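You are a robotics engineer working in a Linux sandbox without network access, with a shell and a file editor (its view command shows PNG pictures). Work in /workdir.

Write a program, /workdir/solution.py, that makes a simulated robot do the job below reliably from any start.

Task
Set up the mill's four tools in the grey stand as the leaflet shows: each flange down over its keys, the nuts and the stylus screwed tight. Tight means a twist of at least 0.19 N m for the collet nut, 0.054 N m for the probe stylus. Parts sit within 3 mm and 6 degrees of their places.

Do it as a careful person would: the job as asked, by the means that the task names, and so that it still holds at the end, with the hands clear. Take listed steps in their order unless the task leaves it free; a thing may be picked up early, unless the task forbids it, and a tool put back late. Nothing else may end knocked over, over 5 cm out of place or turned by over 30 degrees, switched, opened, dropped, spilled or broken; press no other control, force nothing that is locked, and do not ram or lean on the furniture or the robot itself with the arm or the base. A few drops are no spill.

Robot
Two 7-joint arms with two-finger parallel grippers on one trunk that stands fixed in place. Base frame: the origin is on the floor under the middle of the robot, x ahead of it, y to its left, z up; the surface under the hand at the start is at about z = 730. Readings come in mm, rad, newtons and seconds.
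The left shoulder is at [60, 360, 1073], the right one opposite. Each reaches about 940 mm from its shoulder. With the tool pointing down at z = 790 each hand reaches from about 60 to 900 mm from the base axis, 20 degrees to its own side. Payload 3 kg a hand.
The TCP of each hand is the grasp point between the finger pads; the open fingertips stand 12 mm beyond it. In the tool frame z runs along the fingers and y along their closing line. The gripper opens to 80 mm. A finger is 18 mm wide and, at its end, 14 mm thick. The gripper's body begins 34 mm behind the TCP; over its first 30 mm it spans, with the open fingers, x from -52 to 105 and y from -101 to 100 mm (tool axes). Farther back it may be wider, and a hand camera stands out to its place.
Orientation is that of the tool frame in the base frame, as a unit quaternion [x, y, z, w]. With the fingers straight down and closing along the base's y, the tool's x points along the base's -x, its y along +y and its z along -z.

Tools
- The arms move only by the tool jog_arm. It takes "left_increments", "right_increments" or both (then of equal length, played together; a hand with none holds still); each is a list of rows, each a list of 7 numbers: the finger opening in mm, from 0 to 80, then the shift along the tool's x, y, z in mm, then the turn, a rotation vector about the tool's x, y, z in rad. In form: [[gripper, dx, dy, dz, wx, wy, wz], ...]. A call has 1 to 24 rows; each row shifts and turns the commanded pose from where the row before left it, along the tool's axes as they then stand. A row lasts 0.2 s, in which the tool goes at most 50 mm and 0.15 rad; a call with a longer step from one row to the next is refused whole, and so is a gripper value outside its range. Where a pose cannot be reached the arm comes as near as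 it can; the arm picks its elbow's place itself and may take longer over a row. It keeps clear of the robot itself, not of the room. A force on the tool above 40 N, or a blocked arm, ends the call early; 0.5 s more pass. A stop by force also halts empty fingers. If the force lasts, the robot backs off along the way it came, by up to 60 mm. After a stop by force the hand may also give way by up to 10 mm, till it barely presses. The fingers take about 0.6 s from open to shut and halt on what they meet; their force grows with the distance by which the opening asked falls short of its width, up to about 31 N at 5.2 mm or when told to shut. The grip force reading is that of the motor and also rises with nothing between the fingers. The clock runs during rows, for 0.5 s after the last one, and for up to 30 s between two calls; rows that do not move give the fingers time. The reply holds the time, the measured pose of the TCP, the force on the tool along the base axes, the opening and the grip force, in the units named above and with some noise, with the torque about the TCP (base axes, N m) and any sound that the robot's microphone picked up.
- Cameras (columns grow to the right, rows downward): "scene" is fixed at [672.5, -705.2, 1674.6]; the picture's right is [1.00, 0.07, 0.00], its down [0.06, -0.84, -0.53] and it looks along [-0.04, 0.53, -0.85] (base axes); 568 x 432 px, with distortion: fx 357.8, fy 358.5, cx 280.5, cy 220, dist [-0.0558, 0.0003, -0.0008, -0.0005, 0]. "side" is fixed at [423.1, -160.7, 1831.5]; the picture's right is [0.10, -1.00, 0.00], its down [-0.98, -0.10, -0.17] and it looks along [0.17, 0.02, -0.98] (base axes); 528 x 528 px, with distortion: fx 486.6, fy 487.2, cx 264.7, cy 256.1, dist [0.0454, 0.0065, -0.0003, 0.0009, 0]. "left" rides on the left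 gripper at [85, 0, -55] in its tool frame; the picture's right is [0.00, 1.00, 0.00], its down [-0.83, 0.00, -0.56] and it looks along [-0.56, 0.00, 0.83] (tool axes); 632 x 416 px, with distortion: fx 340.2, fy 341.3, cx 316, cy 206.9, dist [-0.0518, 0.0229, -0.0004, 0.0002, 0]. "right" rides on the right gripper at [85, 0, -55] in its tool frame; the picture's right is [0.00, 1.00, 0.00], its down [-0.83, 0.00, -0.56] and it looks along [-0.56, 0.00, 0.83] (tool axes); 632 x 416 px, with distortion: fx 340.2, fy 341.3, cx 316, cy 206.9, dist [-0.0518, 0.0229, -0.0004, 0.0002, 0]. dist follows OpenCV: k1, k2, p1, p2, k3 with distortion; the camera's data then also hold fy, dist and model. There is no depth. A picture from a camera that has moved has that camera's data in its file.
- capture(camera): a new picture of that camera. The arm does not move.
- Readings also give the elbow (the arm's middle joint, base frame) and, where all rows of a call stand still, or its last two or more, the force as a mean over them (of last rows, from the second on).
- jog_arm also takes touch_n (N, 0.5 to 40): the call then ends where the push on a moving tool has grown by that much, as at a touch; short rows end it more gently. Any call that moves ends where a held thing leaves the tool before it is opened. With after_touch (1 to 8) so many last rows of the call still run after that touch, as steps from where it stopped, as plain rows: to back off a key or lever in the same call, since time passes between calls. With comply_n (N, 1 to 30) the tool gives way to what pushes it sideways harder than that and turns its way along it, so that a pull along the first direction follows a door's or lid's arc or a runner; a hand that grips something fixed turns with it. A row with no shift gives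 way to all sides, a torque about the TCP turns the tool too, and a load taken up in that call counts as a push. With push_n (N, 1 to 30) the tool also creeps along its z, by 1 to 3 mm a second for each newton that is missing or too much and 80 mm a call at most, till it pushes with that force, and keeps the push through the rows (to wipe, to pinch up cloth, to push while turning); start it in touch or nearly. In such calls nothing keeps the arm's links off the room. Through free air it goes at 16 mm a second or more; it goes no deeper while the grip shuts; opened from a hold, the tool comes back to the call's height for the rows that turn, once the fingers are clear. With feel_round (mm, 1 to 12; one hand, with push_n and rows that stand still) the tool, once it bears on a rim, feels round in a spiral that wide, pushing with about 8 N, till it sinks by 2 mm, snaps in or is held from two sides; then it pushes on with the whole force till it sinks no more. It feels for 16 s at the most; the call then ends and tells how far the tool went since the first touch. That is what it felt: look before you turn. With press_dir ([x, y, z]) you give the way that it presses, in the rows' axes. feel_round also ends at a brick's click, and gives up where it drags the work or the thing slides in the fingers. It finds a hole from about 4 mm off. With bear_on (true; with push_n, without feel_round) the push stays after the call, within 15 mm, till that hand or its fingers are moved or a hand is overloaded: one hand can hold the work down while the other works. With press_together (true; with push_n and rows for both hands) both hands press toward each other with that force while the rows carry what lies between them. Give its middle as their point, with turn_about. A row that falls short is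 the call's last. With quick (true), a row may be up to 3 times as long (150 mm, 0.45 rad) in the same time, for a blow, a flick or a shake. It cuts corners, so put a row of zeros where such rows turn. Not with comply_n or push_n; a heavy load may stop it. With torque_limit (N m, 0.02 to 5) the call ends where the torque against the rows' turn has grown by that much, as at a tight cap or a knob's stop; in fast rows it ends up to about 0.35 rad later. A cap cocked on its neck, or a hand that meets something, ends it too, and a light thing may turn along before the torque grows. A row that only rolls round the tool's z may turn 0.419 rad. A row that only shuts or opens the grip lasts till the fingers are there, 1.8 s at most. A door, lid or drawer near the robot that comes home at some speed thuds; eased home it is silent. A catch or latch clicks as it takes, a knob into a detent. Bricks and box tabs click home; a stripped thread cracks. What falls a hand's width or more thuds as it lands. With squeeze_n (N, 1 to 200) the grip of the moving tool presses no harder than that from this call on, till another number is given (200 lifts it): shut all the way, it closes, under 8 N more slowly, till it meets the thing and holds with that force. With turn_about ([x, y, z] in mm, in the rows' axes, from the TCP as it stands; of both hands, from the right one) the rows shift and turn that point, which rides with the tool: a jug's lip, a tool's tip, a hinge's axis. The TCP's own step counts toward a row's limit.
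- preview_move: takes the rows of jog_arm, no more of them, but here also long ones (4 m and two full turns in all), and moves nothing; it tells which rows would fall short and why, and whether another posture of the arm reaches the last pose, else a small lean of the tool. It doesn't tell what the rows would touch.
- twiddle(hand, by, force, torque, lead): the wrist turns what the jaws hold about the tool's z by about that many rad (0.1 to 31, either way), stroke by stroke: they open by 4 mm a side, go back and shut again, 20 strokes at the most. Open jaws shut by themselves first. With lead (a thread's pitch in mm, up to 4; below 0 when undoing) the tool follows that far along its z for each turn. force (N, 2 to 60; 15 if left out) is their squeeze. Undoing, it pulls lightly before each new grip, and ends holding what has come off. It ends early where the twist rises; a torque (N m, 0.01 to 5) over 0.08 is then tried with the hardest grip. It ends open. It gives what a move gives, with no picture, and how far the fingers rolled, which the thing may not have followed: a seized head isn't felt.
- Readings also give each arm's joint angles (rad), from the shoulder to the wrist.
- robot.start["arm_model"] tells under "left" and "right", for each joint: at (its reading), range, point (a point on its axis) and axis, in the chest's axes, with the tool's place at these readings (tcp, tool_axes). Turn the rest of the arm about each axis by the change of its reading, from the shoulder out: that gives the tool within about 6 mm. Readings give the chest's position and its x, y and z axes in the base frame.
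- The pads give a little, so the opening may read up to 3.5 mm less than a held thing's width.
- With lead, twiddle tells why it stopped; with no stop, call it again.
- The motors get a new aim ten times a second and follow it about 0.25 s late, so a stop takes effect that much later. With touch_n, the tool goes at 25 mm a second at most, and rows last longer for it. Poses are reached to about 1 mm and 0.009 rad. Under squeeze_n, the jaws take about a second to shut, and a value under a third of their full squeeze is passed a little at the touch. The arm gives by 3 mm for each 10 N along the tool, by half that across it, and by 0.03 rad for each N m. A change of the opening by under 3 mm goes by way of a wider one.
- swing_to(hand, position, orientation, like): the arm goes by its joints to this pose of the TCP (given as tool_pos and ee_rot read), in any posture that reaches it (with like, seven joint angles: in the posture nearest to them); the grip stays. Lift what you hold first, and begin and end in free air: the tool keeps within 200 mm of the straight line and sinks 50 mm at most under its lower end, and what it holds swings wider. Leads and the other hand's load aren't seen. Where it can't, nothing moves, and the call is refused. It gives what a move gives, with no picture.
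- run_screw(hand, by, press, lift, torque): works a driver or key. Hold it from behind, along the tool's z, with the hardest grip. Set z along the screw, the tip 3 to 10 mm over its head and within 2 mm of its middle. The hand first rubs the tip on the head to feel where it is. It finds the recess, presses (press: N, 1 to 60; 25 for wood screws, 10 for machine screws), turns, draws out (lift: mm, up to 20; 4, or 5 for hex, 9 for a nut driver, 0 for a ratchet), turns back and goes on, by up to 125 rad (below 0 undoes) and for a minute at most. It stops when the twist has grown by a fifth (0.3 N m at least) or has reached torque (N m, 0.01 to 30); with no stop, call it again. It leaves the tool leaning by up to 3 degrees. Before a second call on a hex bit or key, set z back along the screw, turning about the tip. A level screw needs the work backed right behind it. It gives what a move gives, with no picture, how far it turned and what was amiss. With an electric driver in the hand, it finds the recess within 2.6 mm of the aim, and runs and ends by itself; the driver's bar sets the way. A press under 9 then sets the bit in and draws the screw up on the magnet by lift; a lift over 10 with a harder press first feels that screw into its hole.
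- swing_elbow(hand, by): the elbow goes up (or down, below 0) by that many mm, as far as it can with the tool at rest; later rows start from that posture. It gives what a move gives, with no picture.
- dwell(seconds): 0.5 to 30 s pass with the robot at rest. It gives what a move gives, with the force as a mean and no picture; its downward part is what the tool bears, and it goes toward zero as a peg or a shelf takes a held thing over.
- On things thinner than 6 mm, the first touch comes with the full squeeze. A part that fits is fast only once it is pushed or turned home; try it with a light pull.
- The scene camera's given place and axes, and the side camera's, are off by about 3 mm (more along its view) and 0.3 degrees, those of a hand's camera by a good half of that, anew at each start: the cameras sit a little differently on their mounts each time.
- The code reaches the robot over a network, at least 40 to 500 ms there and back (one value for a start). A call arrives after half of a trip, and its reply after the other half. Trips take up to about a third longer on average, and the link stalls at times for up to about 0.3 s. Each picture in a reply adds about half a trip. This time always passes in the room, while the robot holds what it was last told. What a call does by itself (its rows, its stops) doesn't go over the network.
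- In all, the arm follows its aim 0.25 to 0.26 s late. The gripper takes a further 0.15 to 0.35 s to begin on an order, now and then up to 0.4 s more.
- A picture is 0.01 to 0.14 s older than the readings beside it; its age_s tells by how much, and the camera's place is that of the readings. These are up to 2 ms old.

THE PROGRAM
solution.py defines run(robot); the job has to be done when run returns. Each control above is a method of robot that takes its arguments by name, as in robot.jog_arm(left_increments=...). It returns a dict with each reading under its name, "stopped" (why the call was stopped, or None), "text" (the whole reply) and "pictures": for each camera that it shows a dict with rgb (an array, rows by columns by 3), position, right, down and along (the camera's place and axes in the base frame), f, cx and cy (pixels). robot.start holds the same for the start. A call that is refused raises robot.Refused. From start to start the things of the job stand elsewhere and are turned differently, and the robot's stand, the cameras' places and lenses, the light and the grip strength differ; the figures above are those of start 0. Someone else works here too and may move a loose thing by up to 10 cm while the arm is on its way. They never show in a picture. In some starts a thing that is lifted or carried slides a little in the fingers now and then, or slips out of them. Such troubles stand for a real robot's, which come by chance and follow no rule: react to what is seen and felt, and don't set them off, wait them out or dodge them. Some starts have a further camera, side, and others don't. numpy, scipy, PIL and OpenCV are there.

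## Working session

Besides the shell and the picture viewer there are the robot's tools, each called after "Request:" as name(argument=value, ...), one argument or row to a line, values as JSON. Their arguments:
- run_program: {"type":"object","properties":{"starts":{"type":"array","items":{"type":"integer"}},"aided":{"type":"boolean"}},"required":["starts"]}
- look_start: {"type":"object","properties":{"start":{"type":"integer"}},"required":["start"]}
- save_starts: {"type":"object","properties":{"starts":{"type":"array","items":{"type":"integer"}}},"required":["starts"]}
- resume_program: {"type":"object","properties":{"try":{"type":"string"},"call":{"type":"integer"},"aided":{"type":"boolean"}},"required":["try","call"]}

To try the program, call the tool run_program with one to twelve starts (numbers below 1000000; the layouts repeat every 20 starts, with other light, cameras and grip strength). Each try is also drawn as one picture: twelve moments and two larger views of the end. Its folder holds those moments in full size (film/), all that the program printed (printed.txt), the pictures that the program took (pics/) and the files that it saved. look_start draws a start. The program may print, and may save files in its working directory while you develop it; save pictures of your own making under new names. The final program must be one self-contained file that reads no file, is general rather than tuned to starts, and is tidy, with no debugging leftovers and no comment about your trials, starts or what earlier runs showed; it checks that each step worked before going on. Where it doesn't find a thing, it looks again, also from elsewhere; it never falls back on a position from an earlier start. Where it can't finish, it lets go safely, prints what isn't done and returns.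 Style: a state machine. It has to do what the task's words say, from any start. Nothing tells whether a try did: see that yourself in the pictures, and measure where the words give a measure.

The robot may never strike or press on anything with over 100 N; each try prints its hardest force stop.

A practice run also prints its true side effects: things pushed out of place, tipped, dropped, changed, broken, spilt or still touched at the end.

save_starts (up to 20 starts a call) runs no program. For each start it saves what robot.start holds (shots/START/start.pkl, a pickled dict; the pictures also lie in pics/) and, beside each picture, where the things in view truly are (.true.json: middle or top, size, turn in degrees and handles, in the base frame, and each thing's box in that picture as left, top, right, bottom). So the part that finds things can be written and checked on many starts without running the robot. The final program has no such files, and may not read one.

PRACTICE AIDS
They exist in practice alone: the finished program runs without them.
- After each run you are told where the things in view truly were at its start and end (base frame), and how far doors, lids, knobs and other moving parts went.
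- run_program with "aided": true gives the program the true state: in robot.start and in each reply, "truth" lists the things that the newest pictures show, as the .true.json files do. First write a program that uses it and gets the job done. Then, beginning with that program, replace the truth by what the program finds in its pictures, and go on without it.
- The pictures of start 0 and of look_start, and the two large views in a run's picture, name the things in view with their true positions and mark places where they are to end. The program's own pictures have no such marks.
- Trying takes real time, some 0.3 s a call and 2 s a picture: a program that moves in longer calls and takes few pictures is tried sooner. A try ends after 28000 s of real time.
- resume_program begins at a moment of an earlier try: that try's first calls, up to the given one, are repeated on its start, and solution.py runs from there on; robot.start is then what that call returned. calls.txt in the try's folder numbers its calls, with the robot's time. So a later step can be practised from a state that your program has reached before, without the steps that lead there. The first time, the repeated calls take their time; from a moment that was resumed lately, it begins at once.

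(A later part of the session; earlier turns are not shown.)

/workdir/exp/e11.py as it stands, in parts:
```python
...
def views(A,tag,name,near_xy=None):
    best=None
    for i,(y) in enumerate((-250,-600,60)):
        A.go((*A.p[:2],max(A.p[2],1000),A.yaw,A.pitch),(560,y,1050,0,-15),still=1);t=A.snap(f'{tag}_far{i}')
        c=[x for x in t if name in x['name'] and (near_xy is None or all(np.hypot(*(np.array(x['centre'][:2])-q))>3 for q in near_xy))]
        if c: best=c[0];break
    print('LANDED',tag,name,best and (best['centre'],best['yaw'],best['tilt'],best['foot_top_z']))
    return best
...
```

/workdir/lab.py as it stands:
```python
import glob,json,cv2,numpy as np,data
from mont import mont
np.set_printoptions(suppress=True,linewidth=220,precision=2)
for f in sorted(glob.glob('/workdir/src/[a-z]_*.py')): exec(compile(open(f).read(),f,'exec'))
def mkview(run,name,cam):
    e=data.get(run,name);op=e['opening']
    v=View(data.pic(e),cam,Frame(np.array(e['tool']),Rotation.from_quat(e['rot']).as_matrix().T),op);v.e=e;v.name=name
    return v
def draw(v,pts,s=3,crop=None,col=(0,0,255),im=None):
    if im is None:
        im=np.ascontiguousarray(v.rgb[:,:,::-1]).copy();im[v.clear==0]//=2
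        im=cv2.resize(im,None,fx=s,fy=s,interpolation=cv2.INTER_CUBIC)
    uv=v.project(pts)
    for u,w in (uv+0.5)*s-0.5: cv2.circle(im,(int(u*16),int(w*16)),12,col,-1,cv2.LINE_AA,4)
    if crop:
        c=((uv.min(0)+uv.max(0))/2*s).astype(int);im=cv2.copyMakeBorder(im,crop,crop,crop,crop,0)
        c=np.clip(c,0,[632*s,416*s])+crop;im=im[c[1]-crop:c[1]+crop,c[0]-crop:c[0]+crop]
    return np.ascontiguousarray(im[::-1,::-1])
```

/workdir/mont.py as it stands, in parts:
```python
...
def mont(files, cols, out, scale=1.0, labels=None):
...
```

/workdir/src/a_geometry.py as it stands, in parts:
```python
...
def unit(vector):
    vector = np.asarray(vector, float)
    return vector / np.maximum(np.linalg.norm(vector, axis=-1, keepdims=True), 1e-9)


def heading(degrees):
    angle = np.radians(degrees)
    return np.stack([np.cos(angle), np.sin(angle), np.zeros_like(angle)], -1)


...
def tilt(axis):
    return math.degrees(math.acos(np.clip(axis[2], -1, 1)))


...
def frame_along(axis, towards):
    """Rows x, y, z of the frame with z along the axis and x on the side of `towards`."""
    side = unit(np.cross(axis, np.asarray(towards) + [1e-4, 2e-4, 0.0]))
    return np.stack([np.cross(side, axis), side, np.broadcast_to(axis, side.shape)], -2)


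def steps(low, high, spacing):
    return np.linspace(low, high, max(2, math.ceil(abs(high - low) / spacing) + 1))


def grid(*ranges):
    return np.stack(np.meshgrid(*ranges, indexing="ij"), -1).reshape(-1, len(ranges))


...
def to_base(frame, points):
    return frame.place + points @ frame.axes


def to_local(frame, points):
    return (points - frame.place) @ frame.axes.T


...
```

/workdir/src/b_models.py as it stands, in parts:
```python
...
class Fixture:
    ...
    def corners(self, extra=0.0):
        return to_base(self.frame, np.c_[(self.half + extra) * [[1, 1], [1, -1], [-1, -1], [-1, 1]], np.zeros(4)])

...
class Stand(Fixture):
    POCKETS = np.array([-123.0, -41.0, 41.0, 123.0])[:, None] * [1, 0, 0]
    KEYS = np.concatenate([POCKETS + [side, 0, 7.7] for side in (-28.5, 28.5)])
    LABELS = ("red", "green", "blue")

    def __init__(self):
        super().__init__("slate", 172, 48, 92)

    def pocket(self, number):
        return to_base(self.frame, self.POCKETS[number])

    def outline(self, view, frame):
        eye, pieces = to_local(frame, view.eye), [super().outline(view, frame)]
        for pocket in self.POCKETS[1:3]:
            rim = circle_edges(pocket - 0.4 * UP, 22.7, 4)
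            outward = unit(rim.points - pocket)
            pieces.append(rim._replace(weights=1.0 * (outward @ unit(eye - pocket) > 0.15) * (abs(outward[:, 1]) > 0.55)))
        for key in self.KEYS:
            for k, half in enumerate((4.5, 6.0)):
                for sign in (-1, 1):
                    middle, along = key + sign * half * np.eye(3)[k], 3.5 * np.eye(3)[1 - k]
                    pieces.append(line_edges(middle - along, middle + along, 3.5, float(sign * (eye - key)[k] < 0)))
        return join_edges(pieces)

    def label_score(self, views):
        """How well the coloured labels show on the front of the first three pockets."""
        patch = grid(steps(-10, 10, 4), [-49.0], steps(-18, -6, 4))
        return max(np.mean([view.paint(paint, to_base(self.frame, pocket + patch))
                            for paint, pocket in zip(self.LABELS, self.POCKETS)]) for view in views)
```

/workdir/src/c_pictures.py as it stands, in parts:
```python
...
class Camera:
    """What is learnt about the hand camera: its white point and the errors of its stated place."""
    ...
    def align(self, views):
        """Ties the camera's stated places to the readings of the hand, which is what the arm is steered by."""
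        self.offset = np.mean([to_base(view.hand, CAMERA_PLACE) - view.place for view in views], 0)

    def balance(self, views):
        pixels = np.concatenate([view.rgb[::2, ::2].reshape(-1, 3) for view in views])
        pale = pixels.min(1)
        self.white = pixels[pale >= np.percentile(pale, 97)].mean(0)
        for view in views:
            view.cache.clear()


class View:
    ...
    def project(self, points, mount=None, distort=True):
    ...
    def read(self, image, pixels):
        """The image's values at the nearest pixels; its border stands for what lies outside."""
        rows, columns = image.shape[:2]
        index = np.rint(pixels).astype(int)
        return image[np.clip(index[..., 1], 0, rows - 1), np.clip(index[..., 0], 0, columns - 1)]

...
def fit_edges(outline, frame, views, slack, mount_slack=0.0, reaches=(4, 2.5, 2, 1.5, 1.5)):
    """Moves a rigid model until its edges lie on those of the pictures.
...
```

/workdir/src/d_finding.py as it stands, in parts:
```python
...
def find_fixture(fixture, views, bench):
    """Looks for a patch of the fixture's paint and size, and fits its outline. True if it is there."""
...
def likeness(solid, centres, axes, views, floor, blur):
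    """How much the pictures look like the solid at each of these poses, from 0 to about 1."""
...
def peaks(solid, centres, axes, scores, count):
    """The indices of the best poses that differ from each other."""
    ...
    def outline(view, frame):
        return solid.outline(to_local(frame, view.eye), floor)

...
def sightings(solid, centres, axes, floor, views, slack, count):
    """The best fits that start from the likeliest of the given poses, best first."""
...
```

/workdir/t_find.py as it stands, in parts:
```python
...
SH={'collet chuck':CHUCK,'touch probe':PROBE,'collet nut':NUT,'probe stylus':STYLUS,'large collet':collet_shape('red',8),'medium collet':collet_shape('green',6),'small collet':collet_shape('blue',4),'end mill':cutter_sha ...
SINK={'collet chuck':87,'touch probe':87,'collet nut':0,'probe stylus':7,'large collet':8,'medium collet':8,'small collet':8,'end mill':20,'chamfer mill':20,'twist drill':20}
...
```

```bash
cd /workdir && python - <<'E'
s=open('src/b_models.py').read()
s=s.replace("KEYS = np.concatenate([POCKETS + [side, 0, 7.7] for side in (-28.5, 28.5)])","KEYS = np.concatenate([POCKETS + [-28.5, 0, 7.7], POCKETS + [28.5, 0, 7.7]])")
open('src/b_models.py','w').write(s)
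E
python t_find.py
```

```text
011_start1 [(True, [669.3, -190.9, 822.0], 90.0), (True, [596.5, 129.2, 822.0], 92.3), (True, [602.3, -514.4, 754.0], 90.1)] 1.3
  labels 0.0 0.57 calib [ 669.9  -189.92  822.  ] [-0.28 -0.26  3.2 ] [ 3.57 -4.3  -1.86] 0.93
  collet chuck: 0.60(0.5) 0.58(0.7) 0.56(0.6) 0.22(12.3) 0.20(12.9)
     slots [([559.0, 91.0], 55.5, 55.0), ([640.0, 91.0], 151.0, 149.5), ([559.0, 172.0], 115.0, 114.5)]
  touch probe: 0.46(0.6) 0.27(81.0) 0.24(116.6) 0.21(78.6) 0.14(93.8)
     slots [([641.0, 173.0], 103.5, 104.5)]
  collet nut: 0.70(0.3) 0.60(0.9) 0.57(0.4) 0.23(9.5) 0.22(10.7)
  probe stylus: 0.28(1.0) 0.23(42.2) 0.20(88.2) 0.20(88.3) 0.11(39.8)
  large collet: 0.71(0.3) 0.40(6.1) 0.27(58.4) 0.27(5.2) 0.24(58.9)
  medium collet: 0.69(0.2) 0.29(116.3) 0.26(57.9) 0.21(5.8) 0.21(8.4)
  small collet: 0.64(0.4) 0.26(58.3) 0.22(116.8) 0.22(5.7) 0.18(8.7)
  end mill: 0.45(0.6) 0.45(2.0) 0.24(16.1) 0.23(5.9) 0.17(14.4)
  chamfer mill: 0.61(0.3) 0.34(102.2) 0.32(97.2) 0.27(94.1) 0.26(107.9)
  twist drill: 0.48(0.3) 0.40(87.4) 0.30(41.7) 0.29(73.8) 0.20(47.4)
 5.6
011_start2 [(True, [671.6, -194.9, 822.0], 90.0), (True, [599.4, 130.9, 822.0], 89.1), (True, [605.2, -511.0, 754.0], 0.2)] 1.4
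  labels 0.0 0.81 calib [ 669.97 -189.53  822.  ] [ 1.04 -1.24  4.68] [ 2.16 -4.11 -1.14] 0.93
  collet chuck: 0.60(0.2) 0.57(0.4) 0.56(0.3) 0.22(82.2) 0.21(11.4)
     slots [([559.0, 91.0], 55.5, 55.0), ([641.0, 91.0], 151.0, 150.0), ([559.0, 173.0], 114.5, 115.0)]
  touch probe: 0.49(0.5) 0.27(81.3) 0.25(116.1) 0.23(81.6) 0.15(110.3)
     slots [([640.0, 173.0], 104.0, 104.5)]
  collet nut: 0.69(0.8) 0.57(0.4) 0.54(0.9) 0.22(9.9) 0.22(10.1)
  probe stylus: 0.26(1.6) 0.23(88.2) 0.21(42.8) 0.14(29.9) 0.11(40.2)
  large collet: 0.70(0.3) 0.56(1.4) 0.38(6.6) 0.28(59.7) 0.24(58.5)
  medium collet: 0.71(0.3) 0.68(0.2) 0.37(6.3) 0.29(116.5) 0.28(59.0)
  small collet: 0.69(0.8) 0.25(54.5) 0.25(58.3) 0.22(116.5) 0.22(9.1)
  end mill: 0.47(1.0) 0.26(5.6) 0.23(16.2) 0.18(14.2) 0.17(9.7)
  chamfer mill: 0.63(0.7) 0.32(89.9) 0.32(99.4) 0.27(111.6) 0.24(92.1)
  twist drill: 0.45(0.3) 0.37(92.1) 0.31(46.8) 0.30(102.2) 0.30(153.2)
 5.3
011_start3 [(True, [671.9, -189.9, 822.0], 90.0), (True, [600.7, 132.0, 822.0], 90.3), (True, [606.9, -512.5, 754.0], 90.2)] 1.4
  labels 0.0 0.6 calib [ 670.34 -189.76  822.  ] [ 0.26 -0.57  1.1 ] [-1.4   0.29 -3.23] 0.94
  collet chuck: 0.60(0.5) 0.57(0.3) 0.57(0.7) 0.21(12.7) 0.20(81.9)
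     slots [([559.0, 91.0], 55.5, 55.0), ([641.0, 91.0], 151.0, 150.5), ([559.0, 172.0], 114.5, 115.0)]
  touch probe: 0.50(0.6) 0.28(81.1) 0.25(116.1) 0.23(82.4) 0.15(93.0)
     slots [([641.0, 173.0], 104.0, 105.0)]
  collet nut: 0.67(0.7) 0.62(0.6) 0.60(0.3) 0.26(9.9) 0.24(11.2)
  probe stylus: 0.32(1.4) 0.20(88.0) 0.18(42.0) 0.16(46.6) 0.10(213.2)
  large collet: 0.70(0.9) 0.54(2.2) 0.33(7.2) 0.28(59.4) 0.22(59.1)
  medium collet: 0.67(0.6) 0.28(117.4) 0.27(7.8) 0.27(58.2) 0.22(5.4)
  small collet: 0.69(1.4) 0.37(3.2) 0.25(58.4) 0.22(116.9) 0.21(50.6)
  end mill: 0.48(0.9) 0.24(15.8) 0.20(10.9) 0.19(9.6) 0.12(16.0)
  chamfer mill: 0.63(0.7) 0.32(100.0) 0.31(91.8) 0.31(110.6) 0.28(104.1)
  twist drill: 0.44(1.2) 0.34(91.4) 0.33(181.1) 0.30(102.2) 0.29(153.7)
 5.1
011_start4 [(True, [672.0, -191.8, 822.0], 90.0), (True, [602.1, 131.6, 822.0], 90.3), (True, [604.6, -512.4, 754.0], 90.0)] 1.3
  labels 0.0 0.69 calib [ 669.96 -189.92  822.  ] [ 0.5  -1.39  2.42] [ 0.07 -1.67  2.79] 0.93
  collet chuck: 0.61(0.4) 0.59(0.6) 0.56(0.3) 0.22(11.8) 0.20(81.8)
     slots [([559.0, 91.0], 55.5, 55.0), ([641.0, 91.0], 150.5, 150.0), ([559.0, 173.0], 115.0, 115.0)]
  touch probe: 0.48(0.6) 0.29(81.6) 0.26(115.9) 0.23(82.4) 0.14(110.3)
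     slots [([640.0, 173.0], 104.0, 105.5)]
  collet nut: 0.68(0.2) 0.66(0.2) 0.58(0.7) 0.29(10.4) 0.24(11.0)
  probe stylus: 0.28(0.6) 0.23(41.7) 0.17(87.9) 0.14(50.4) 0.13(213.8)
  large collet: 0.72(0.3) 0.33(6.4) 0.27(58.4) 0.25(56.2) 0.14(132.1)
  medium collet: 0.68(0.1) 0.30(6.6) 0.28(59.9) 0.28(116.2) 0.26(5.3)
  small collet: 0.65(0.4) 0.26(58.3) 0.24(114.9) 0.22(6.2) 0.22(8.6)
  end mill: 0.50(0.5) 0.50(0.7) 0.26(5.7) 0.23(16.0) 0.17(15.1)
  chamfer mill: 0.68(0.2) 0.38(118.0) 0.34(107.8) 0.34(99.4) 0.30(90.5)
  twist drill: 0.47(0.5) 0.33(181.6) 0.29(175.6) 0.26(101.7) 0.24(51.2)
 5.0
011_start5 [(True, [668.8, -191.4, 822.0], 90.1), (True, [596.9, 132.4, 822.0], 90.2), (True, [602.1, -511.5, 754.0], 90.7)] 1.3
  labels 0.0 0.64 calib [ 669.81 -189.53  822.  ] [ 0.79 -0.52  3.36] [5.43 0.02 0.32] 0.92
  collet chuck: 0.61(0.4) 0.58(0.7) 0.56(0.7) 0.20(82.2) 0.19(11.9)
     slots [([559.0, 91.0], 56.0, 55.0), ([640.0, 91.0], 151.0, 150.0), ([558.0, 173.0], 114.5, 115.0)]
  touch probe: 0.46(0.9) 0.29(81.8) 0.24(116.1) 0.24(82.2) 0.14(125.0)
     slots [([640.0, 173.0], 104.0, 105.0)]
  collet nut: 0.68(0.9) 0.62(0.8) 0.57(1.0) 0.27(9.8) 0.21(9.1)
  probe stylus: 0.26(2.0) 0.22(88.2) 0.22(43.1) 0.16(90.6) 0.13(45.2)
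  large collet: 0.70(0.7) 0.53(1.6) 0.34(7.5) 0.27(59.6) 0.22(58.3)
  medium collet: 0.66(0.4) 0.39(5.5) 0.27(117.7) 0.25(58.4) 0.21(5.7)
  small collet: 0.64(1.2) 0.25(114.3) 0.25(57.8) 0.24(5.5) 0.22(9.4)
  end mill: 0.48(1.3) 0.25(4.9) 0.22(16.4) 0.16(13.8) 0.12(167.7)
  chamfer mill: 0.62(1.0) 0.37(99.1) 0.31(116.4) 0.30(88.6) 0.29(89.3)
  twist drill: 0.34(96.7) 0.31(102.9) 0.30(176.0) 0.27(44.6) 0.26(138.8)
 4.7
011_start7 [(True, [670.9, -190.0, 822.0], 90.0), (True, [600.4, 132.1, 822.0], 90.0), (True, [605.9, -511.5, 754.0], 90.2)] 1.2
  labels 0.0 0.49 calib [ 670.06 -189.8   822.  ] [-0.06 -1.57  0.05] [ 2.34 -0.46 -1.24] 0.92
  collet chuck: 0.63(0.4) 0.58(0.4) 0.52(0.4) 0.21(13.0) 0.21(81.7)
     slots [([559.0, 91.0], 55.5, 55.0), ([641.0, 91.0], 151.5, 149.5), ([559.0, 173.0], 115.5, 115.0)]
  touch probe: 0.52(0.4) 0.28(81.1) 0.27(115.7) 0.25(82.7) 0.14(125.0)
     slots [([641.0, 173.0], 104.0, 105.0)]
  collet nut: 0.69(1.0) 0.63(0.4) 0.63(0.7) 0.30(6.4) 0.26(9.9)
  probe stylus: 0.30(1.2) 0.22(42.5) 0.21(87.8) 0.16(145.4) 0.13(20.5)
  large collet: 0.72(0.6) 0.42(6.2) 0.38(5.2) 0.29(4.0) 0.28(59.4)
  medium collet: 0.70(0.6) 0.37(6.8) 0.30(4.2) 0.28(117.7) 0.27(58.3)
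  small collet: 0.66(1.1) 0.26(58.0) 0.25(113.8) 0.25(5.8) 0.19(8.5)
  end mill: 0.52(1.0) 0.51(0.6) 0.22(15.9) 0.17(14.0) 0.17(9.9)
  chamfer mill: 0.65(0.7) 0.34(100.0) 0.25(116.9) 0.23(127.5) 0.22(121.3)
  twist drill: 0.49(0.4) 0.36(105.2) 0.33(181.3) 0.33(60.6) 0.31(102.6)
 4.7
```

```bash
cd /workdir && cat >> src/d_finding.py <<'E'


def rest_height(solid, axes):
    """How high the solid's middle is when it touches a level surface with its axis in these directions."""
    sine = np.sqrt(np.maximum(1 - axes[:, 2:] ** 2, 0))
    return (solid.corners[:, 0] * sine - (solid.corners[:, 1] - solid.length / 2) * axes[:, 2:]).max(1)


def hunt(solid, spots, views, count, tries=8000):
    """Searches for the solid in any attitude over these points of the surface under it; best fits first."""
    random = np.random.default_rng(0)
    rise = random.choice([90.0, -90.0, 0.0, np.nan], tries, p=[0.1, 0.05, 0.55, 0.3])
    askew = np.isnan(rise)
    rise[askew] = random.uniform(-40, 85, askew.sum())
    axes = heading(random.uniform(0, 360, tries)) * np.cos(np.radians(rise))[:, None]
    axes[:, 2] = np.sin(np.radians(rise))
    centres = spots[random.integers(len(spots), size=tries)]
    centres[:, 2] += rest_height(solid, axes) + askew * random.uniform(-8, 12, tries)
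    reach = np.linalg.norm(views[0].eye - spots.mean(0)) / views[0].focal[0]
    for blur, keep in ((3.0, 40), (2.0, 24), (1.5, 3 * count)):
        best = peaks(solid, centres, axes, likeness(solid, centres, axes, views, -1, blur), keep)
        if not best:
            return []
        jitter = random.normal(size=(2, len(best), 60, 3)) * np.linspace(0, 1.5, 60)[:, None] * blur * reach
        centres = (centres[best, None] + jitter[0]).reshape(-1, 3)
        axes = unit(axes[best, None] + jitter[1] * 2 / solid.length).reshape(-1, 3)
    centres, axes = np.r_[centres, centres], np.r_[axes, -axes]
    return sightings(solid, centres, axes, -1, views, (3, 3, 0.1), count)


def fluted_end_up(solid, sighting, views):
    """Whether a cutter's far end shows more pattern than its foot, as it does the right way round."""
    pattern = np.zeros(2)
    for view in views:
        frame = Frame(sighting.foot, frame_along(sighting.axis, view.eye - sighting.foot))
        for end, span in enumerate(((0.08, 0.4), (0.6, 0.92))):
            lines = solid.radius * heading(steps(-50, 50, 10))[:, None] + \
                    steps(*(solid.length * np.array(span)), 1.5)[:, None] * UP
            pixels = view.project(to_base(frame, lines))
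            tone = np.sqrt(view.read(view.colours, pixels).mean(-1))
            pattern[end] += np.median(np.abs(tone[:, 2:] - tone[:, :-2]).mean(1))
    return pattern[1] > pattern[0]
E
cat > t_hunt.py <<'E'
from t_find import *
import sys
def ov(S,s,v,sc=4,crop=170):
    F=Frame(s.foot,frame_along(s.axis,heading(0)));e=S.outline(to_local(F,v.eye),s.floor);return draw(v,to_base(F,e.points),sc,crop)
if __name__=='__main__':
  L=[];lab=[]
  for r in sys.argv[1:]:
    cam=Camera();V=[mkview(r,n,cam) for n in('all0','all1','all2','all3')];cam.balance(V);cam.align(V)
    st=Stand();find_fixture(st,V,730);f=fit_edges(st.outline,st.frame,V,(5,5,0,0,0,.05),(1,1,1,.005,.005,.005),(6,4,3,2,1.5));cam.mount=f.mount
    T={(x['name'],tuple(x['centre'])):x for v in V for x in v.e['truth'] if x['name'] in SH and SINK[x['name']]<80}
    for (name,c),x in T.items():
        S=SH[name];c=np.array(c);vs=[v for v in V if v.read(v.clear,v.project(c))>0]
        if not vs: continue
        t0=time.time()
        sp=grid(steps(-20,20,1)+c[0]+5,steps(-20,20,1)+c[1]-4,[730.])
        F=hunt(S,sp,vs,6)
        if not F: print('none',name);continue
        s=F[0];cen=s.foot+s.axis*S.length/2
        fl=fluted_end_up(S,s,vs) if 'mill' in name or 'drill' in name else ''
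        print(r,name,len(vs),'true tilt',x['tilt'],'got %.0f'%tilt(s.axis),'err',(cen-c).round(1),'scores',[round(a.score,2) for a in F],fl,'%.1fs'%(time.time()-t0))
        L.append(ov(S,s,min(vs,key=lambda v:np.linalg.norm(v.eye-c))));lab.append(name)
  mont(L,6,'v/a.png',1,lab)
E
python t_hunt.py 012_start8 012_start9 012_start10
```

```text
012_start8 large collet 2 true tilt 0 got 23 err [ 4.7 -0.9 -0.8] scores [0.49, 0.44, 0.41, 0.41, 0.38, 0.35]  1.0s
012_start8 end mill 3 true tilt 90 got 87 err [-0.1 -1.5 -2.4] scores [0.65, 0.65, 0.62, 0.61, 0.54, 0.54] False 1.2s
012_start8 medium collet 2 true tilt 83 got 85 err [ 0.1 -1.5 -1.6] scores [0.53, 0.51, 0.42, 0.36, 0.36, 0.34]  0.8s
012_start8 chamfer mill 3 true tilt 90 got 90 err [-0.4 -0.3 -1.6] scores [0.7, 0.65, 0.64, 0.62, 0.59, 0.57] True 0.9s
012_start8 small collet 2 true tilt 0 got 3 err [ 0.9 -0.4 -0.7] scores [0.62, 0.54, 0.54, 0.54, 0.45, 0.44]  0.8s
012_start8 twist drill 3 true tilt 90 got 83 err [ 2.7 -1.7 -2.5] scores [0.64, 0.61, 0.59, 0.58, 0.54, 0.51] False 0.9s
012_start8 collet nut 2 true tilt 0 got 14 err [-0.  -2.1  0.3] scores [0.41, 0.4, 0.4, 0.35, 0.35, 0.35]  0.8s
012_start8 collet nut 3 true tilt 0 got 1 err [-0.2 -1.3 -0.6] scores [0.5, 0.49, 0.48, 0.45, 0.4, 0.36]  0.9s
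012_start8 collet nut 3 true tilt 0 got 1 err [-0.2 -1.  -0.6] scores [0.52, 0.48, 0.47, 0.45, 0.44, 0.42]  0.9s
012_start8 probe stylus 3 true tilt 90 got 89 err [ 0.4 -0.6 -1.8] scores [0.49, 0.35, 0.33, 0.33, 0.32, 0.3]  1.1s
012_start9 large collet 3 true tilt 83 got 84 err [-4.2 -2.  -0.6] scores [0.26, 0.17, 0.17, 0.17, 0.16, 0.16]  1.1s
none end mill
012_start9 medium collet 3 true tilt 0 got 4 err [-3.5 -0.4  0.7] scores [0.46, 0.46, 0.46, 0.43, 0.36, 0.36]  0.9s
012_start9 chamfer mill 3 true tilt 90 got 92 err [-5.1 -4.1 -0.9] scores [0.5, 0.46, 0.44, 0.43, 0.41, 0.38] False 0.7s
012_start9 small collet 3 true tilt 0 got 2 err [-4.5 -1.7  0.3] scores [0.48, 0.48, 0.47, 0.47, 0.43, 0.4]  0.9s
012_start9 twist drill 3 true tilt 90 got 44 err [-0.3 27.6 18.4] scores [0.29, 0.27, 0.27, 0.26, 0.26, 0.26] False 0.7s
012_start9 collet nut 2 true tilt 180 got 178 err [-3.7 -1.9 -0.8] scores [0.5, 0.49, 0.47, 0.38, 0.38, 0.34]  0.6s
012_start9 collet nut 3 true tilt 0 got 1 err [-3.8 -2.2  0.5] scores [0.41, 0.41, 0.35, 0.33, 0.31, 0.31]  0.9s
012_start9 collet nut 3 true tilt 0 got 0 err [-3.5 -1.4  0.2] scores [0.48, 0.48, 0.45, 0.41, 0.39, 0.39]  0.8s
012_start9 probe stylus 3 true tilt 90 got 86 err [-3.6 -0.8  0.5] scores [0.33, 0.31, 0.3, 0.29, 0.27, 0.27]  0.9s
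012_start10 large collet 2 true tilt 73 got 75 err [ 0.  -0.4 -1.7] scores [0.61, 0.53, 0.52, 0.41, 0.36, 0.35]  0.8s
012_start10 end mill 3 true tilt 90 got 89 err [-0.5 -1.5 -0.7] scores [0.66, 0.64, 0.63, 0.53, 0.53, 0.45] True 0.9s
012_start10 medium collet 3 true tilt 83 got 84 err [ 0.3 -0.6 -1.4] scores [0.5, 0.37, 0.37, 0.36, 0.3, 0.26]  0.9s
012_start10 chamfer mill 3 true tilt 90 got 89 err [-1.1 -1.4 -1. ] scores [0.64, 0.63, 0.62, 0.62, 0.56, 0.49] True 0.7s
012_start10 small collet 2 true tilt 83 got 85 err [-0.2 -1.1 -0.8] scores [0.46, 0.45, 0.45, 0.43, 0.34, 0.32]  0.6s
012_start10 twist drill 4 true tilt 90 got 89 err [ 2.3 -4.4 -7.7] scores [0.56, 0.53, 0.45, 0.44, 0.42, 0.32] False 0.9s
012_start10 collet nut 2 true tilt 0 got 1 err [-0.8 -0.8 -0.1] scores [0.44, 0.44, 0.4, 0.39, 0.35, 0.34]  0.6s
012_start10 collet nut 3 true tilt 180 got 179 err [-0.6 -1.4 -1.1] scores [0.48, 0.46, 0.39, 0.33, 0.33, 0.27]  0.7s
012_start10 collet nut 3 true tilt 90 got 91 err [ 0.2 -0.7 -0.8] scores [0.49, 0.4, 0.37, 0.34, 0.32, 0.29]  0.7s
012_start10 probe stylus 4 true tilt 90 got 27 err [-10.2 -14.5  29.3] scores [0.2, 0.19, 0.18, 0.18, 0.16, 0.13]  0.9s
```

View /workdir/v/a.png

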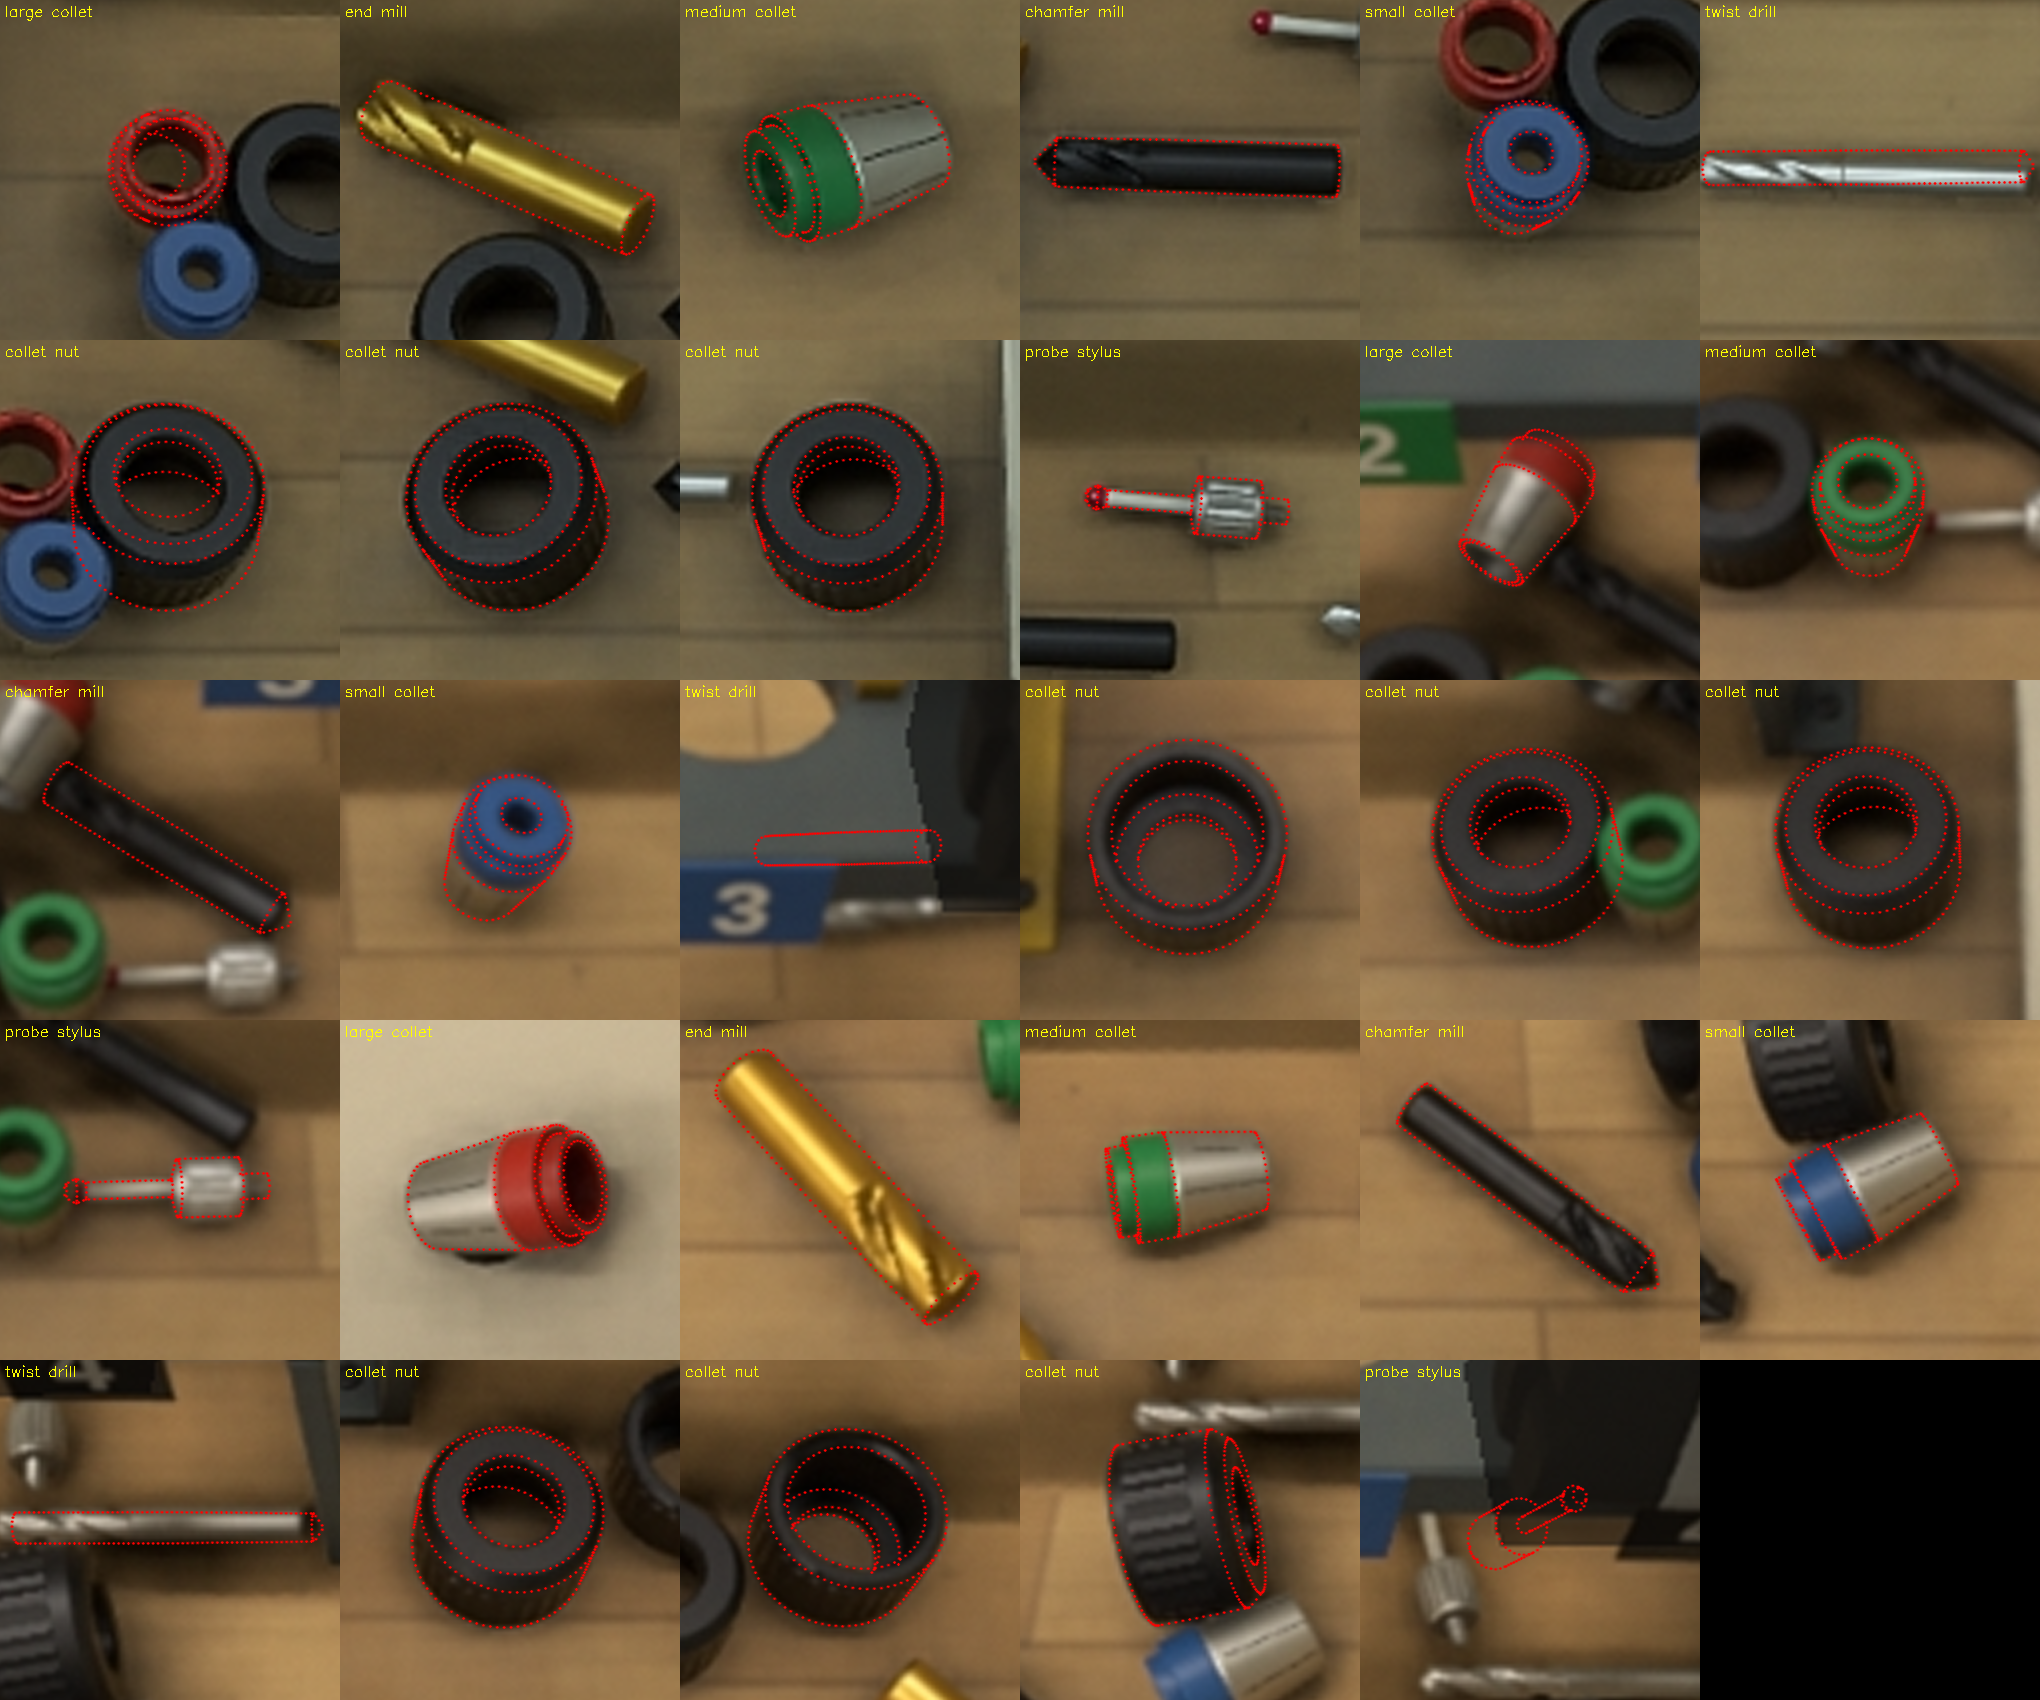

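```bash
cd /workdir && cat runs/*/printed.txt | grep -o "\['.*" | sed -E 's/[0-9]+(\.[0-9]+)?/N/g' | sort | uniq -c | sort -rn | head -30 | cut -c1-420; grep -l preview_move exp/*; grep -h -i -A3 "preview\|would" runs/*/printed.txt | head -20 | cut -c1-400; head -5 runs/011_start1/calls.txt | cut -c1-300
```

```text
     30 ['stopped in row N (right hand): the torque grew by the amount asked; the commanded pose is now the measured one']
     26 ['stops so far: N, the hardest at N N']
     12 ['stopped in row N (right hand): the force on the tool passed its limit at N N (the readings are from after the stop); the commanded pose is now the measured one']
     12 ['heard: thud']
      9 ['right hand out of reach, approached as far as the arm can: row N (row N: the arm is stretched; short by N mm and N rad)']
      4 ['heard: thud, thud']
      2 ['stopped in row N (right hand): the held thing left the tool; the commanded pose is now the measured one']
      2 ['heard: thud, thud, thud']
      2 ['fingers rolled: N', 'strokes: N']
      1 ['stops so far: N, the hardest at N N', 'stopped in row N (right hand): the force on the tool passed its limit at N N (the readings are from after the stop); the commanded pose is now the measured one']
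      1 ['stops so far: N, the hardest at N N', 'fingers rolled: N', 'strokes: N']
      1 ['stops so far: N, the hardest at N N', "stopped in row N (right hand): the force on the tool changed by as much as was asked; the commanded pose now lies on the row's line, as far along as the tool got"]
      1 ['right hand out of reach, approached as far as the arm can: row N (row N: joint N at its end (N is at the shoulder); short by N mm and N rad)']
      1 ['heard: thud', 'stopped in row N (right hand): the held thing left the tool; the commanded pose is now the measured one']
exp/e2.py
{'stopped': None, 'text': 'right hand would fall short: row 5 (row 5: the arm is stretched; short by 15.0 mm and 0.0 rad; no clear posture reaches the last pose from here; it does with the tool turned by [0.454, -0.262, 0.0] rad about the base axes)', 'right hand would fall short': 'row 5 (row 5: the arm is stretched; short by 15.0 mm and 0.0 rad; no clear posture reaches the last pose from here; 
r go at [ 640.8  173.1 1000.6] err [-0.2  0.1  0.6] [ 1. -8. -1.] F [0.2, 0.9, -0.1] T [0.0, -0.01, 0.0] op 79.7 0.2 t 51.0  
[0.672, 0.977, 0.168, 0.747, -0.145, 1.421, 0.524]
r go at [ 558.6 -100.3  998.1] err [-1.4 -0.3 -1.9] [ 6. -6.  2.] F [-0.2, 0.5, 0.3] T [0.0, -0.01, 0.02] op 79.7 0.2 t 53.2  
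1 2.2 s jog_arm
2 5.2 s jog_arm
3 5.5 s capture
4 8.6 s jog_arm
5 8.9 s capture
```

```bash
cd /workdir && grep -h "'text'" runs/*/printed.txt | cut -c1-700 | head -8; grep -h "insert\|seat" runs/011_start1/printed.txt | cut -c1-330; grep -h -c "" runs/012_start8/printed.txt; sed -n 20,50p runs/012_start8/printed.txt | cut -c1-200; ls runs/012_start8
```

```text
{'stopped': None, 'text': 'right hand would fall short: row 5 (row 5: the arm is stretched; short by 15.0 mm and 0.0 rad; no clear posture reaches the last pose from here; it does with the tool turned by [0.454, -0.262, 0.0] rad about the base axes)', 'right hand would fall short': 'row 5 (row 5: the arm is stretched; short by 15.0 mm and 0.0 rad; no clear posture reaches the last pose from here; it does with the tool turned by [0.454, -0.262, 0.0] rad about the base axes)', 'truth': [{'name': 'collet chuck', 'centre': [559.0, 173.0, 808.0], 'size': [61.0, 62.0, 147.0], 'yaw': -65.0, 'tilt': 0, 'foot_top_z': [735.0, 882.0]}, {'name': 'large collet', 'centre': [547.0, -512.0, 763.0], 'size': 
  66.1 seat [670.4 -65.9 882. ] err [ 0.4  0.5 11. ] [6. 1. 3.] yaw -15 F [-1.0, -0.9, -9.5] T [-0.06, 0.03, -0.01] op 30.3 j7 0.738 ["stopped in row 7 (right hand): the force on the tool changed by as much as was asked; the commanded pose now lies on the row's line, as far along as the tool got"]
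  96.7 seat [ 670.6 -149.7  876.7] err [ 0.6 -1.3  5.7] [-0. -2. -7.] yaw -15 F [-0.6, 0.9, -8.0] T [0.04, 0.0, 0.02] op 30.4 j7 0.618 ["stopped in row 9 (right hand): the force on the tool changed by as much as was asked; the commanded pose now lies on the row's line, as far along as the tool got"]
 125.0 seat [ 670.4 -229.9  881.5] err [ 0.4  0.5 10.5] [-2.  0.  1.] yaw -15 F [-0.3, -0.3, -10.0] T [0.03, 0.01, 0.02] op 30.6 j7 0.482 ["stopped in row 7 (right hand): the force on the tool changed by as much as was asked; the commanded pose now lies on the row's line, as far along as the tool got"]
 158.3 seat [ 669.4 -312.9  877.3] err [-0.6 -0.5  6.3] [ 2.  2. -3.] yaw -15 F [-0.1, 0.5, -8.9] T [-0.05, 0.02, 0.07] op 43.5 j7 0.393 ["stopped in row 9 (right hand): the force on the tool changed by as much as was asked; the commanded pose now lies on the row's line, as far along as the tool got"]
 190.1 insert [669.3 -65.9 895.1] err [-0.7  0.5  5.1] [0. 6. 2.] yaw 0 F [0.8, 0.1, 0.4] T [-0.03, 0.03, 0.03] op 24.0 j7 0.614 ["stopped in row 12 (right hand): the force on the tool changed by as much as was asked; the commanded pose now lies on the row's line, as far along as the tool got"]
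 214.7 insert [ 670.3 -148.8  894.3] err [ 0.3 -0.4  4.3] [4. 0. 2.] yaw 0 F [4.1, -1.0, 0.2] T [0.04, -0.04, 0.01] op 24.5 j7 0.482 ["stopped in row 12 (right hand): the force on the tool changed by as much as was asked; the commanded pose now lies on the row's line, as far along as the tool got"]
 238.3 insert [ 670.2 -230.4  897.3] err [0.2 0.  7.3] [2. 6. 2.] yaw 0 F [-0.2, -0.8, -0.4] T [-0.01, -0.01, 0.0] op 24.1 j7 0.328 ["stopped in row 12 (right hand): the force on the tool changed by as much as was asked; the commanded pose now lies on the row's line, as far along as the tool got"]
 261.7 insert [670.2 -65.1 924.7] err [0.2 1.3 5.7] [-2.  2.  6.] yaw 0 F [-0.3, -1.2, 0.3] T [0.0, 0.04, -0.02] op 15.5 j7 0.585 ["stopped in row 16 (right hand): the force on the tool changed by as much as was asked; the commanded pose now lies on the row's line, as far along as the tool got"]
 287.8 insert [ 670.8 -149.   920.5] err [ 0.8 -0.6  5.5] [4. 6. 2.] yaw 0 F [0.5, 0.0, -0.2] T [0.02, -0.02, 0.0] op 11.2 j7 0.454 ["stopped in row 15 (right hand): the force on the tool changed by as much as was asked; the commanded pose now lies on the row's line, as far along as the tool got"]
 310.3 insert [ 670.1 -230.4  964.9] err [ 0.1  0.  39.9] [-8.  0.  0.] yaw 0 F [0.8, -0.4, 1.3] T [0.03, -0.01, 0.02] op 6.9 j7 0.297 ["stopped in row 5 (right hand): the force on the tool changed by as much as was asked; the commanded pose now lies on the row's line, as far along as the tool got"]
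 339.7 insert [671.4 -65.2 906.1] err [1.4 1.2 1.1] [-2. -1.  4.] yaw 150 F [0.8, -1.6, 0.1] T [-0.07, 0.0, -0.03] op 41.6 j7 -1.95 ["stopped in row 24 (right hand): the force on the tool changed by as much as was asked; the commanded pose now lies on the row's line, as far along as the tool got"]
 443.4 insert [ 670.  -148.9  904.4] err [ 0.  -0.5 -0.6] [-1. -4. -5.] yaw 150 F [0.0, 0.1, -1.6] T [0.04, 0.0, 0.0] op 41.7 j7 -2.101 
 444.7 insert [ 670.  -149.1  902.7] err [ 0.  -0.7  3.7] [-1. -4. -5.] yaw 150 F [0.5, -0.6, 0.4] T [0.05, 0.0, -0.01] op 41.7 j7 -2.101 ["stopped in row 2 (right hand): the force on the tool changed by as much as was asked; the commanded pose now lies on the row's line, as far along as the tool got"]
 578.3 insert [ 669.3 -231.1  907.7] err [-0.7 -0.7  0.8] [-2.  1. -2.] yaw 150 F [-0.1, 0.1, 0.6] T [0.01, 0.01, 0.01] op 0.2 j7 -2.258 
 579.6 insert [ 669.4 -231.1  907.2] err [-0.6 -0.7  3.2] [-2.  1. -2.] yaw 150 F [-0.1, 0.0, 0.2] T [0.02, 0.02, 0.02] op 0.2 j7 -2.258 ["stopped in row 1 (right hand): the force on the tool changed by as much as was asked; the commanded pose now lies on the row's line, as far along as the tool got"]
 811.8 insert [ 670.5 -313.1  921. ] err [ 0.5 -0.7  9. ] [-0. -3.  0.] yaw 90 F [-1.3, -0.7, 0.4] T [-0.01, -0.01, -0.02] op 12.7 j7 -1.415 ["stopped in row 4 (right hand): the force on the tool changed by as much as was asked; the commanded pose now lies on the row's line, as far along as the tool got"]
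144
  42.4 after [ 556.3 -118.7  778. ] err [1.3 1.3 1. ] [ 2. -2. -6.] yaw 0 F [-0.2, -0.6, 0.0] T [-0.01, 0.0, 0.0] op 40.2 j7 0.274 
  45.3 go [ 561.4 -249.7 1050.9] err [1.4 0.3 0.9] [ 5.  1. -9.] yaw 0 F [-0.2, -1.0, 0.2] T [-0.01, 0.0, -0.01] op 40.2 j7 0.162 
LANDED D1 medium ([557.0, -162.0, 742.0], -72.0, 83, [727.0, 757.0])
  48.8 go [ 546.2 -453.2  812.6] err [-0.8  0.8  1.6] [ 0.  2. -4.] yaw 0 F [0.8, -0.4, -0.3] T [-0.01, -0.03, 0.02] op 40.2 j7 -0.492 
  50.1 fix [ 547.6 -454.2  811.3] err [ 0.6 -0.2  0.3] [ 0.  2. -6.] yaw 0 F [0.1, -0.8, -0.3] T [-0.01, 0.01, 0.02] op 40.2 j7 -0.496 
  52.3 go [ 548.2 -453.7  780.5] err [ 1.2  0.3 -0.5] [ 0.  2. -6.] yaw 0 F [1.6, 0.4, 0.7] T [-0.01, 0.0, -0.04] op 40.2 j7 -0.548 
  53.8 grip 0 [ 548.2 -453.7  780.4] err [ 1.2  0.3 -0.6] [ 0.  2. -6.] yaw 0 F [-0.1, 0.2, -0.2] T [-0.03, -0.01, -0.02] op 24.3 j7 -0.548 
  55.1 lift [ 548.8 -454.2  819.9] err [ 1.8 -0.2 -1.1] [ 0.  4. -4.] yaw 0 F [0.9, -0.4, -1.7] T [0.01, 0.0, 0.01] op 24.3 j7 -0.473 
  57.0 go [ 556.4 -359.6  777.3] err [1.4 0.4 0.3] [0. 0. 4.] yaw 0 F [-1.2, -0.4, -0.8] T [0.0, -0.04, 0.0] op 24.3 j7 -0.36 
  58.7 drop [ 557.8 -239.9  776.3] err [ 2.8  0.1 -0.7] [-2.  2.  0.] yaw 0 F [-0.4, -0.6, 0.2] T [0.01, 0.02, 0.01] op 40.0 j7 -0.086 
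  61.1 after [ 557.7 -239.3  776.7] err [ 2.7  0.7 -0.3] [0. 2. 2.] yaw 0 F [0.9, 0.7, 0.2] T [0.01, 0.01, -0.02] op 40.0 j7 -0.091 
  63.6 go [ 560.8 -249.5 1049.9] err [ 0.8  0.5 -0.1] [-2.  1.  0.] yaw 0 F [0.1, -1.0, 0.3] T [0.01, 0.02, -0.01] op 39.9 j7 0.148 
LANDED D2 small ([554.0, -255.0, 747.0], -87.0, 0, [730.0, 765.0])
  67.7 go [ 667.9 -444.8  828.6] err [0.9 1.2 0.6] [ 4.  0. -3.] yaw 60 F [0.2, -0.3, 0.4] T [0.04, 0.01, 0.0] op 29.9 j7 -1.471 
  69.0 fix [ 667.  -446.4  827. ] err [ 0.  -0.4 -1. ] [-2. -4.  2.] yaw 60 F [-0.1, -0.8, 0.1] T [-0.03, -0.06, 0.0] op 29.9 j7 -1.477 
  71.1 go [ 667.4 -446.6  797.8] err [ 0.4 -0.6 -0.2] [-2. -4.  2.] yaw 60 F [0.2, 0.0, -0.7] T [0.0, -0.01, -0.01] op 29.9 j7 -1.494 
  72.6 grip 0 [ 667.3 -446.5  798. ] err [ 0.3 -0.5  0. ] [-2. -4.  2.] yaw 60 F [-0.8, 0.9, 0.1] T [0.02, 0.0, 0.0] op 15.5 j7 -1.494 
  74.1 lift [ 666.1 -446.1  848.7] err [-0.9 -0.1 -1.3] [-2. -1.  3.] yaw 60 F [0.0, -0.3, -1.8] T [0.0, 0.01, 0.01] op 15.5 j7 -1.463 
  78.8 go [ 554.5 -161.2  804.2] err [-0.5 -1.2 -1.8] [ 2. -2.  6.] yaw 0 F [-0.1, -0.7, -0.2] T [0.02, -0.02, -0.01] op 15.4 j7 -0.047 
  80.5 drop [554.5 -41.  803.5] err [-0.5 -1.  -2.5] [-6. -2.  2.] yaw 0 F [-0.9, -2.1, 3.0] T [0.31, -0.05, -0.03] op 30.4 j7 0.19 
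  82.9 after [554.5 -41.2 803.4] err [-0.5 -1.2 -2.6] [-6. -2.  4.] yaw 0 F [0.7, 0.4, 0.1] T [0.01, -0.01, 0.01] op 30.4 j7 0.188 
  86.1 go [ 559.5 -249.8 1047.5] err [-0.5  0.2 -2.5] [3. 1. 6.] yaw 0 F [-0.6, 0.2, -0.3] T [-0.02, 0.02, 0.04] op 30.4 j7 0.112 
LANDED D3 end mill ([596.0, -131.0, 738.0], 153.0, 90, [727.0, 749.0])
  90.2 go [ 667.6 -491.2  823.1] err [ 0.6 -1.2 -0.9] [-4.  2.  2.] yaw 60 F [0.5, 0.2, -0.7] T [0.03, 0.02, 0.01] op 26.5 j7 -1.639 
  91.5 fix [ 667.4 -489.6  823.9] err [ 0.4  0.4 -0.1] [-4. -0.  0.] yaw 60 F [-0.1, -0.4, 1.2] T [0.05, 0.02, 0.0] op 26.5 j7 -1.634 
  93.6 go [ 666.8 -489.5  794.1] err [-0.2  0.5  0.1] [ 1. -6.  0.] yaw 60 F [0.9, -0.5, -0.5] T [-0.01, -0.02, 0.03] op 26.5 j7 -1.66 
  95.2 grip 0 [ 666.7 -489.7  793.1] err [-0.3  0.3 -0.9] [ 1. -6.  0.] yaw 60 F [-0.1, -0.2, 0.3] T [-0.03, -0.01, -0.02] op 11.5 j7 -1.66 
  96.7 lift [ 666.7 -489.3  845.4] err [-0.3  0.7 -0.6] [-1. -5.  2.] yaw 60 F [-0.1, -0.3, -0.4] T [-0.03, -0.01, -0.01] op 11.5 j7 -1.621 
 100.8 go [ 554.4 -280.2  801.5] err [-0.6 -0.2 -0.5] [-2. -2.  2.] yaw 0 F [-0.4, -1.2, -0.1] T [0.05, -0.03, -0.03] op 11.5 j7 -0.405 
 102.5 drop [ 553.9 -159.7  802.7] err [-1.1  0.3  0.7] [-4.  0.  2.] yaw 0 F [-0.5, -0.6, 0.5] T [0.04, -0.02, -0.01] op 26.3 j7 -0.148 
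 104.9 after [ 553.9 -159.9  802.9] err [-1.1  0.1  0.9] [ 0. -2.  2.] yaw 0 F [-0.7, -0.6, -0.6] T [0.01, -0.01, 0.03] op 26.3 j7 -0.152 
calls.txt
film
film.png
log.json
pics
printed.txt
solution.py
```

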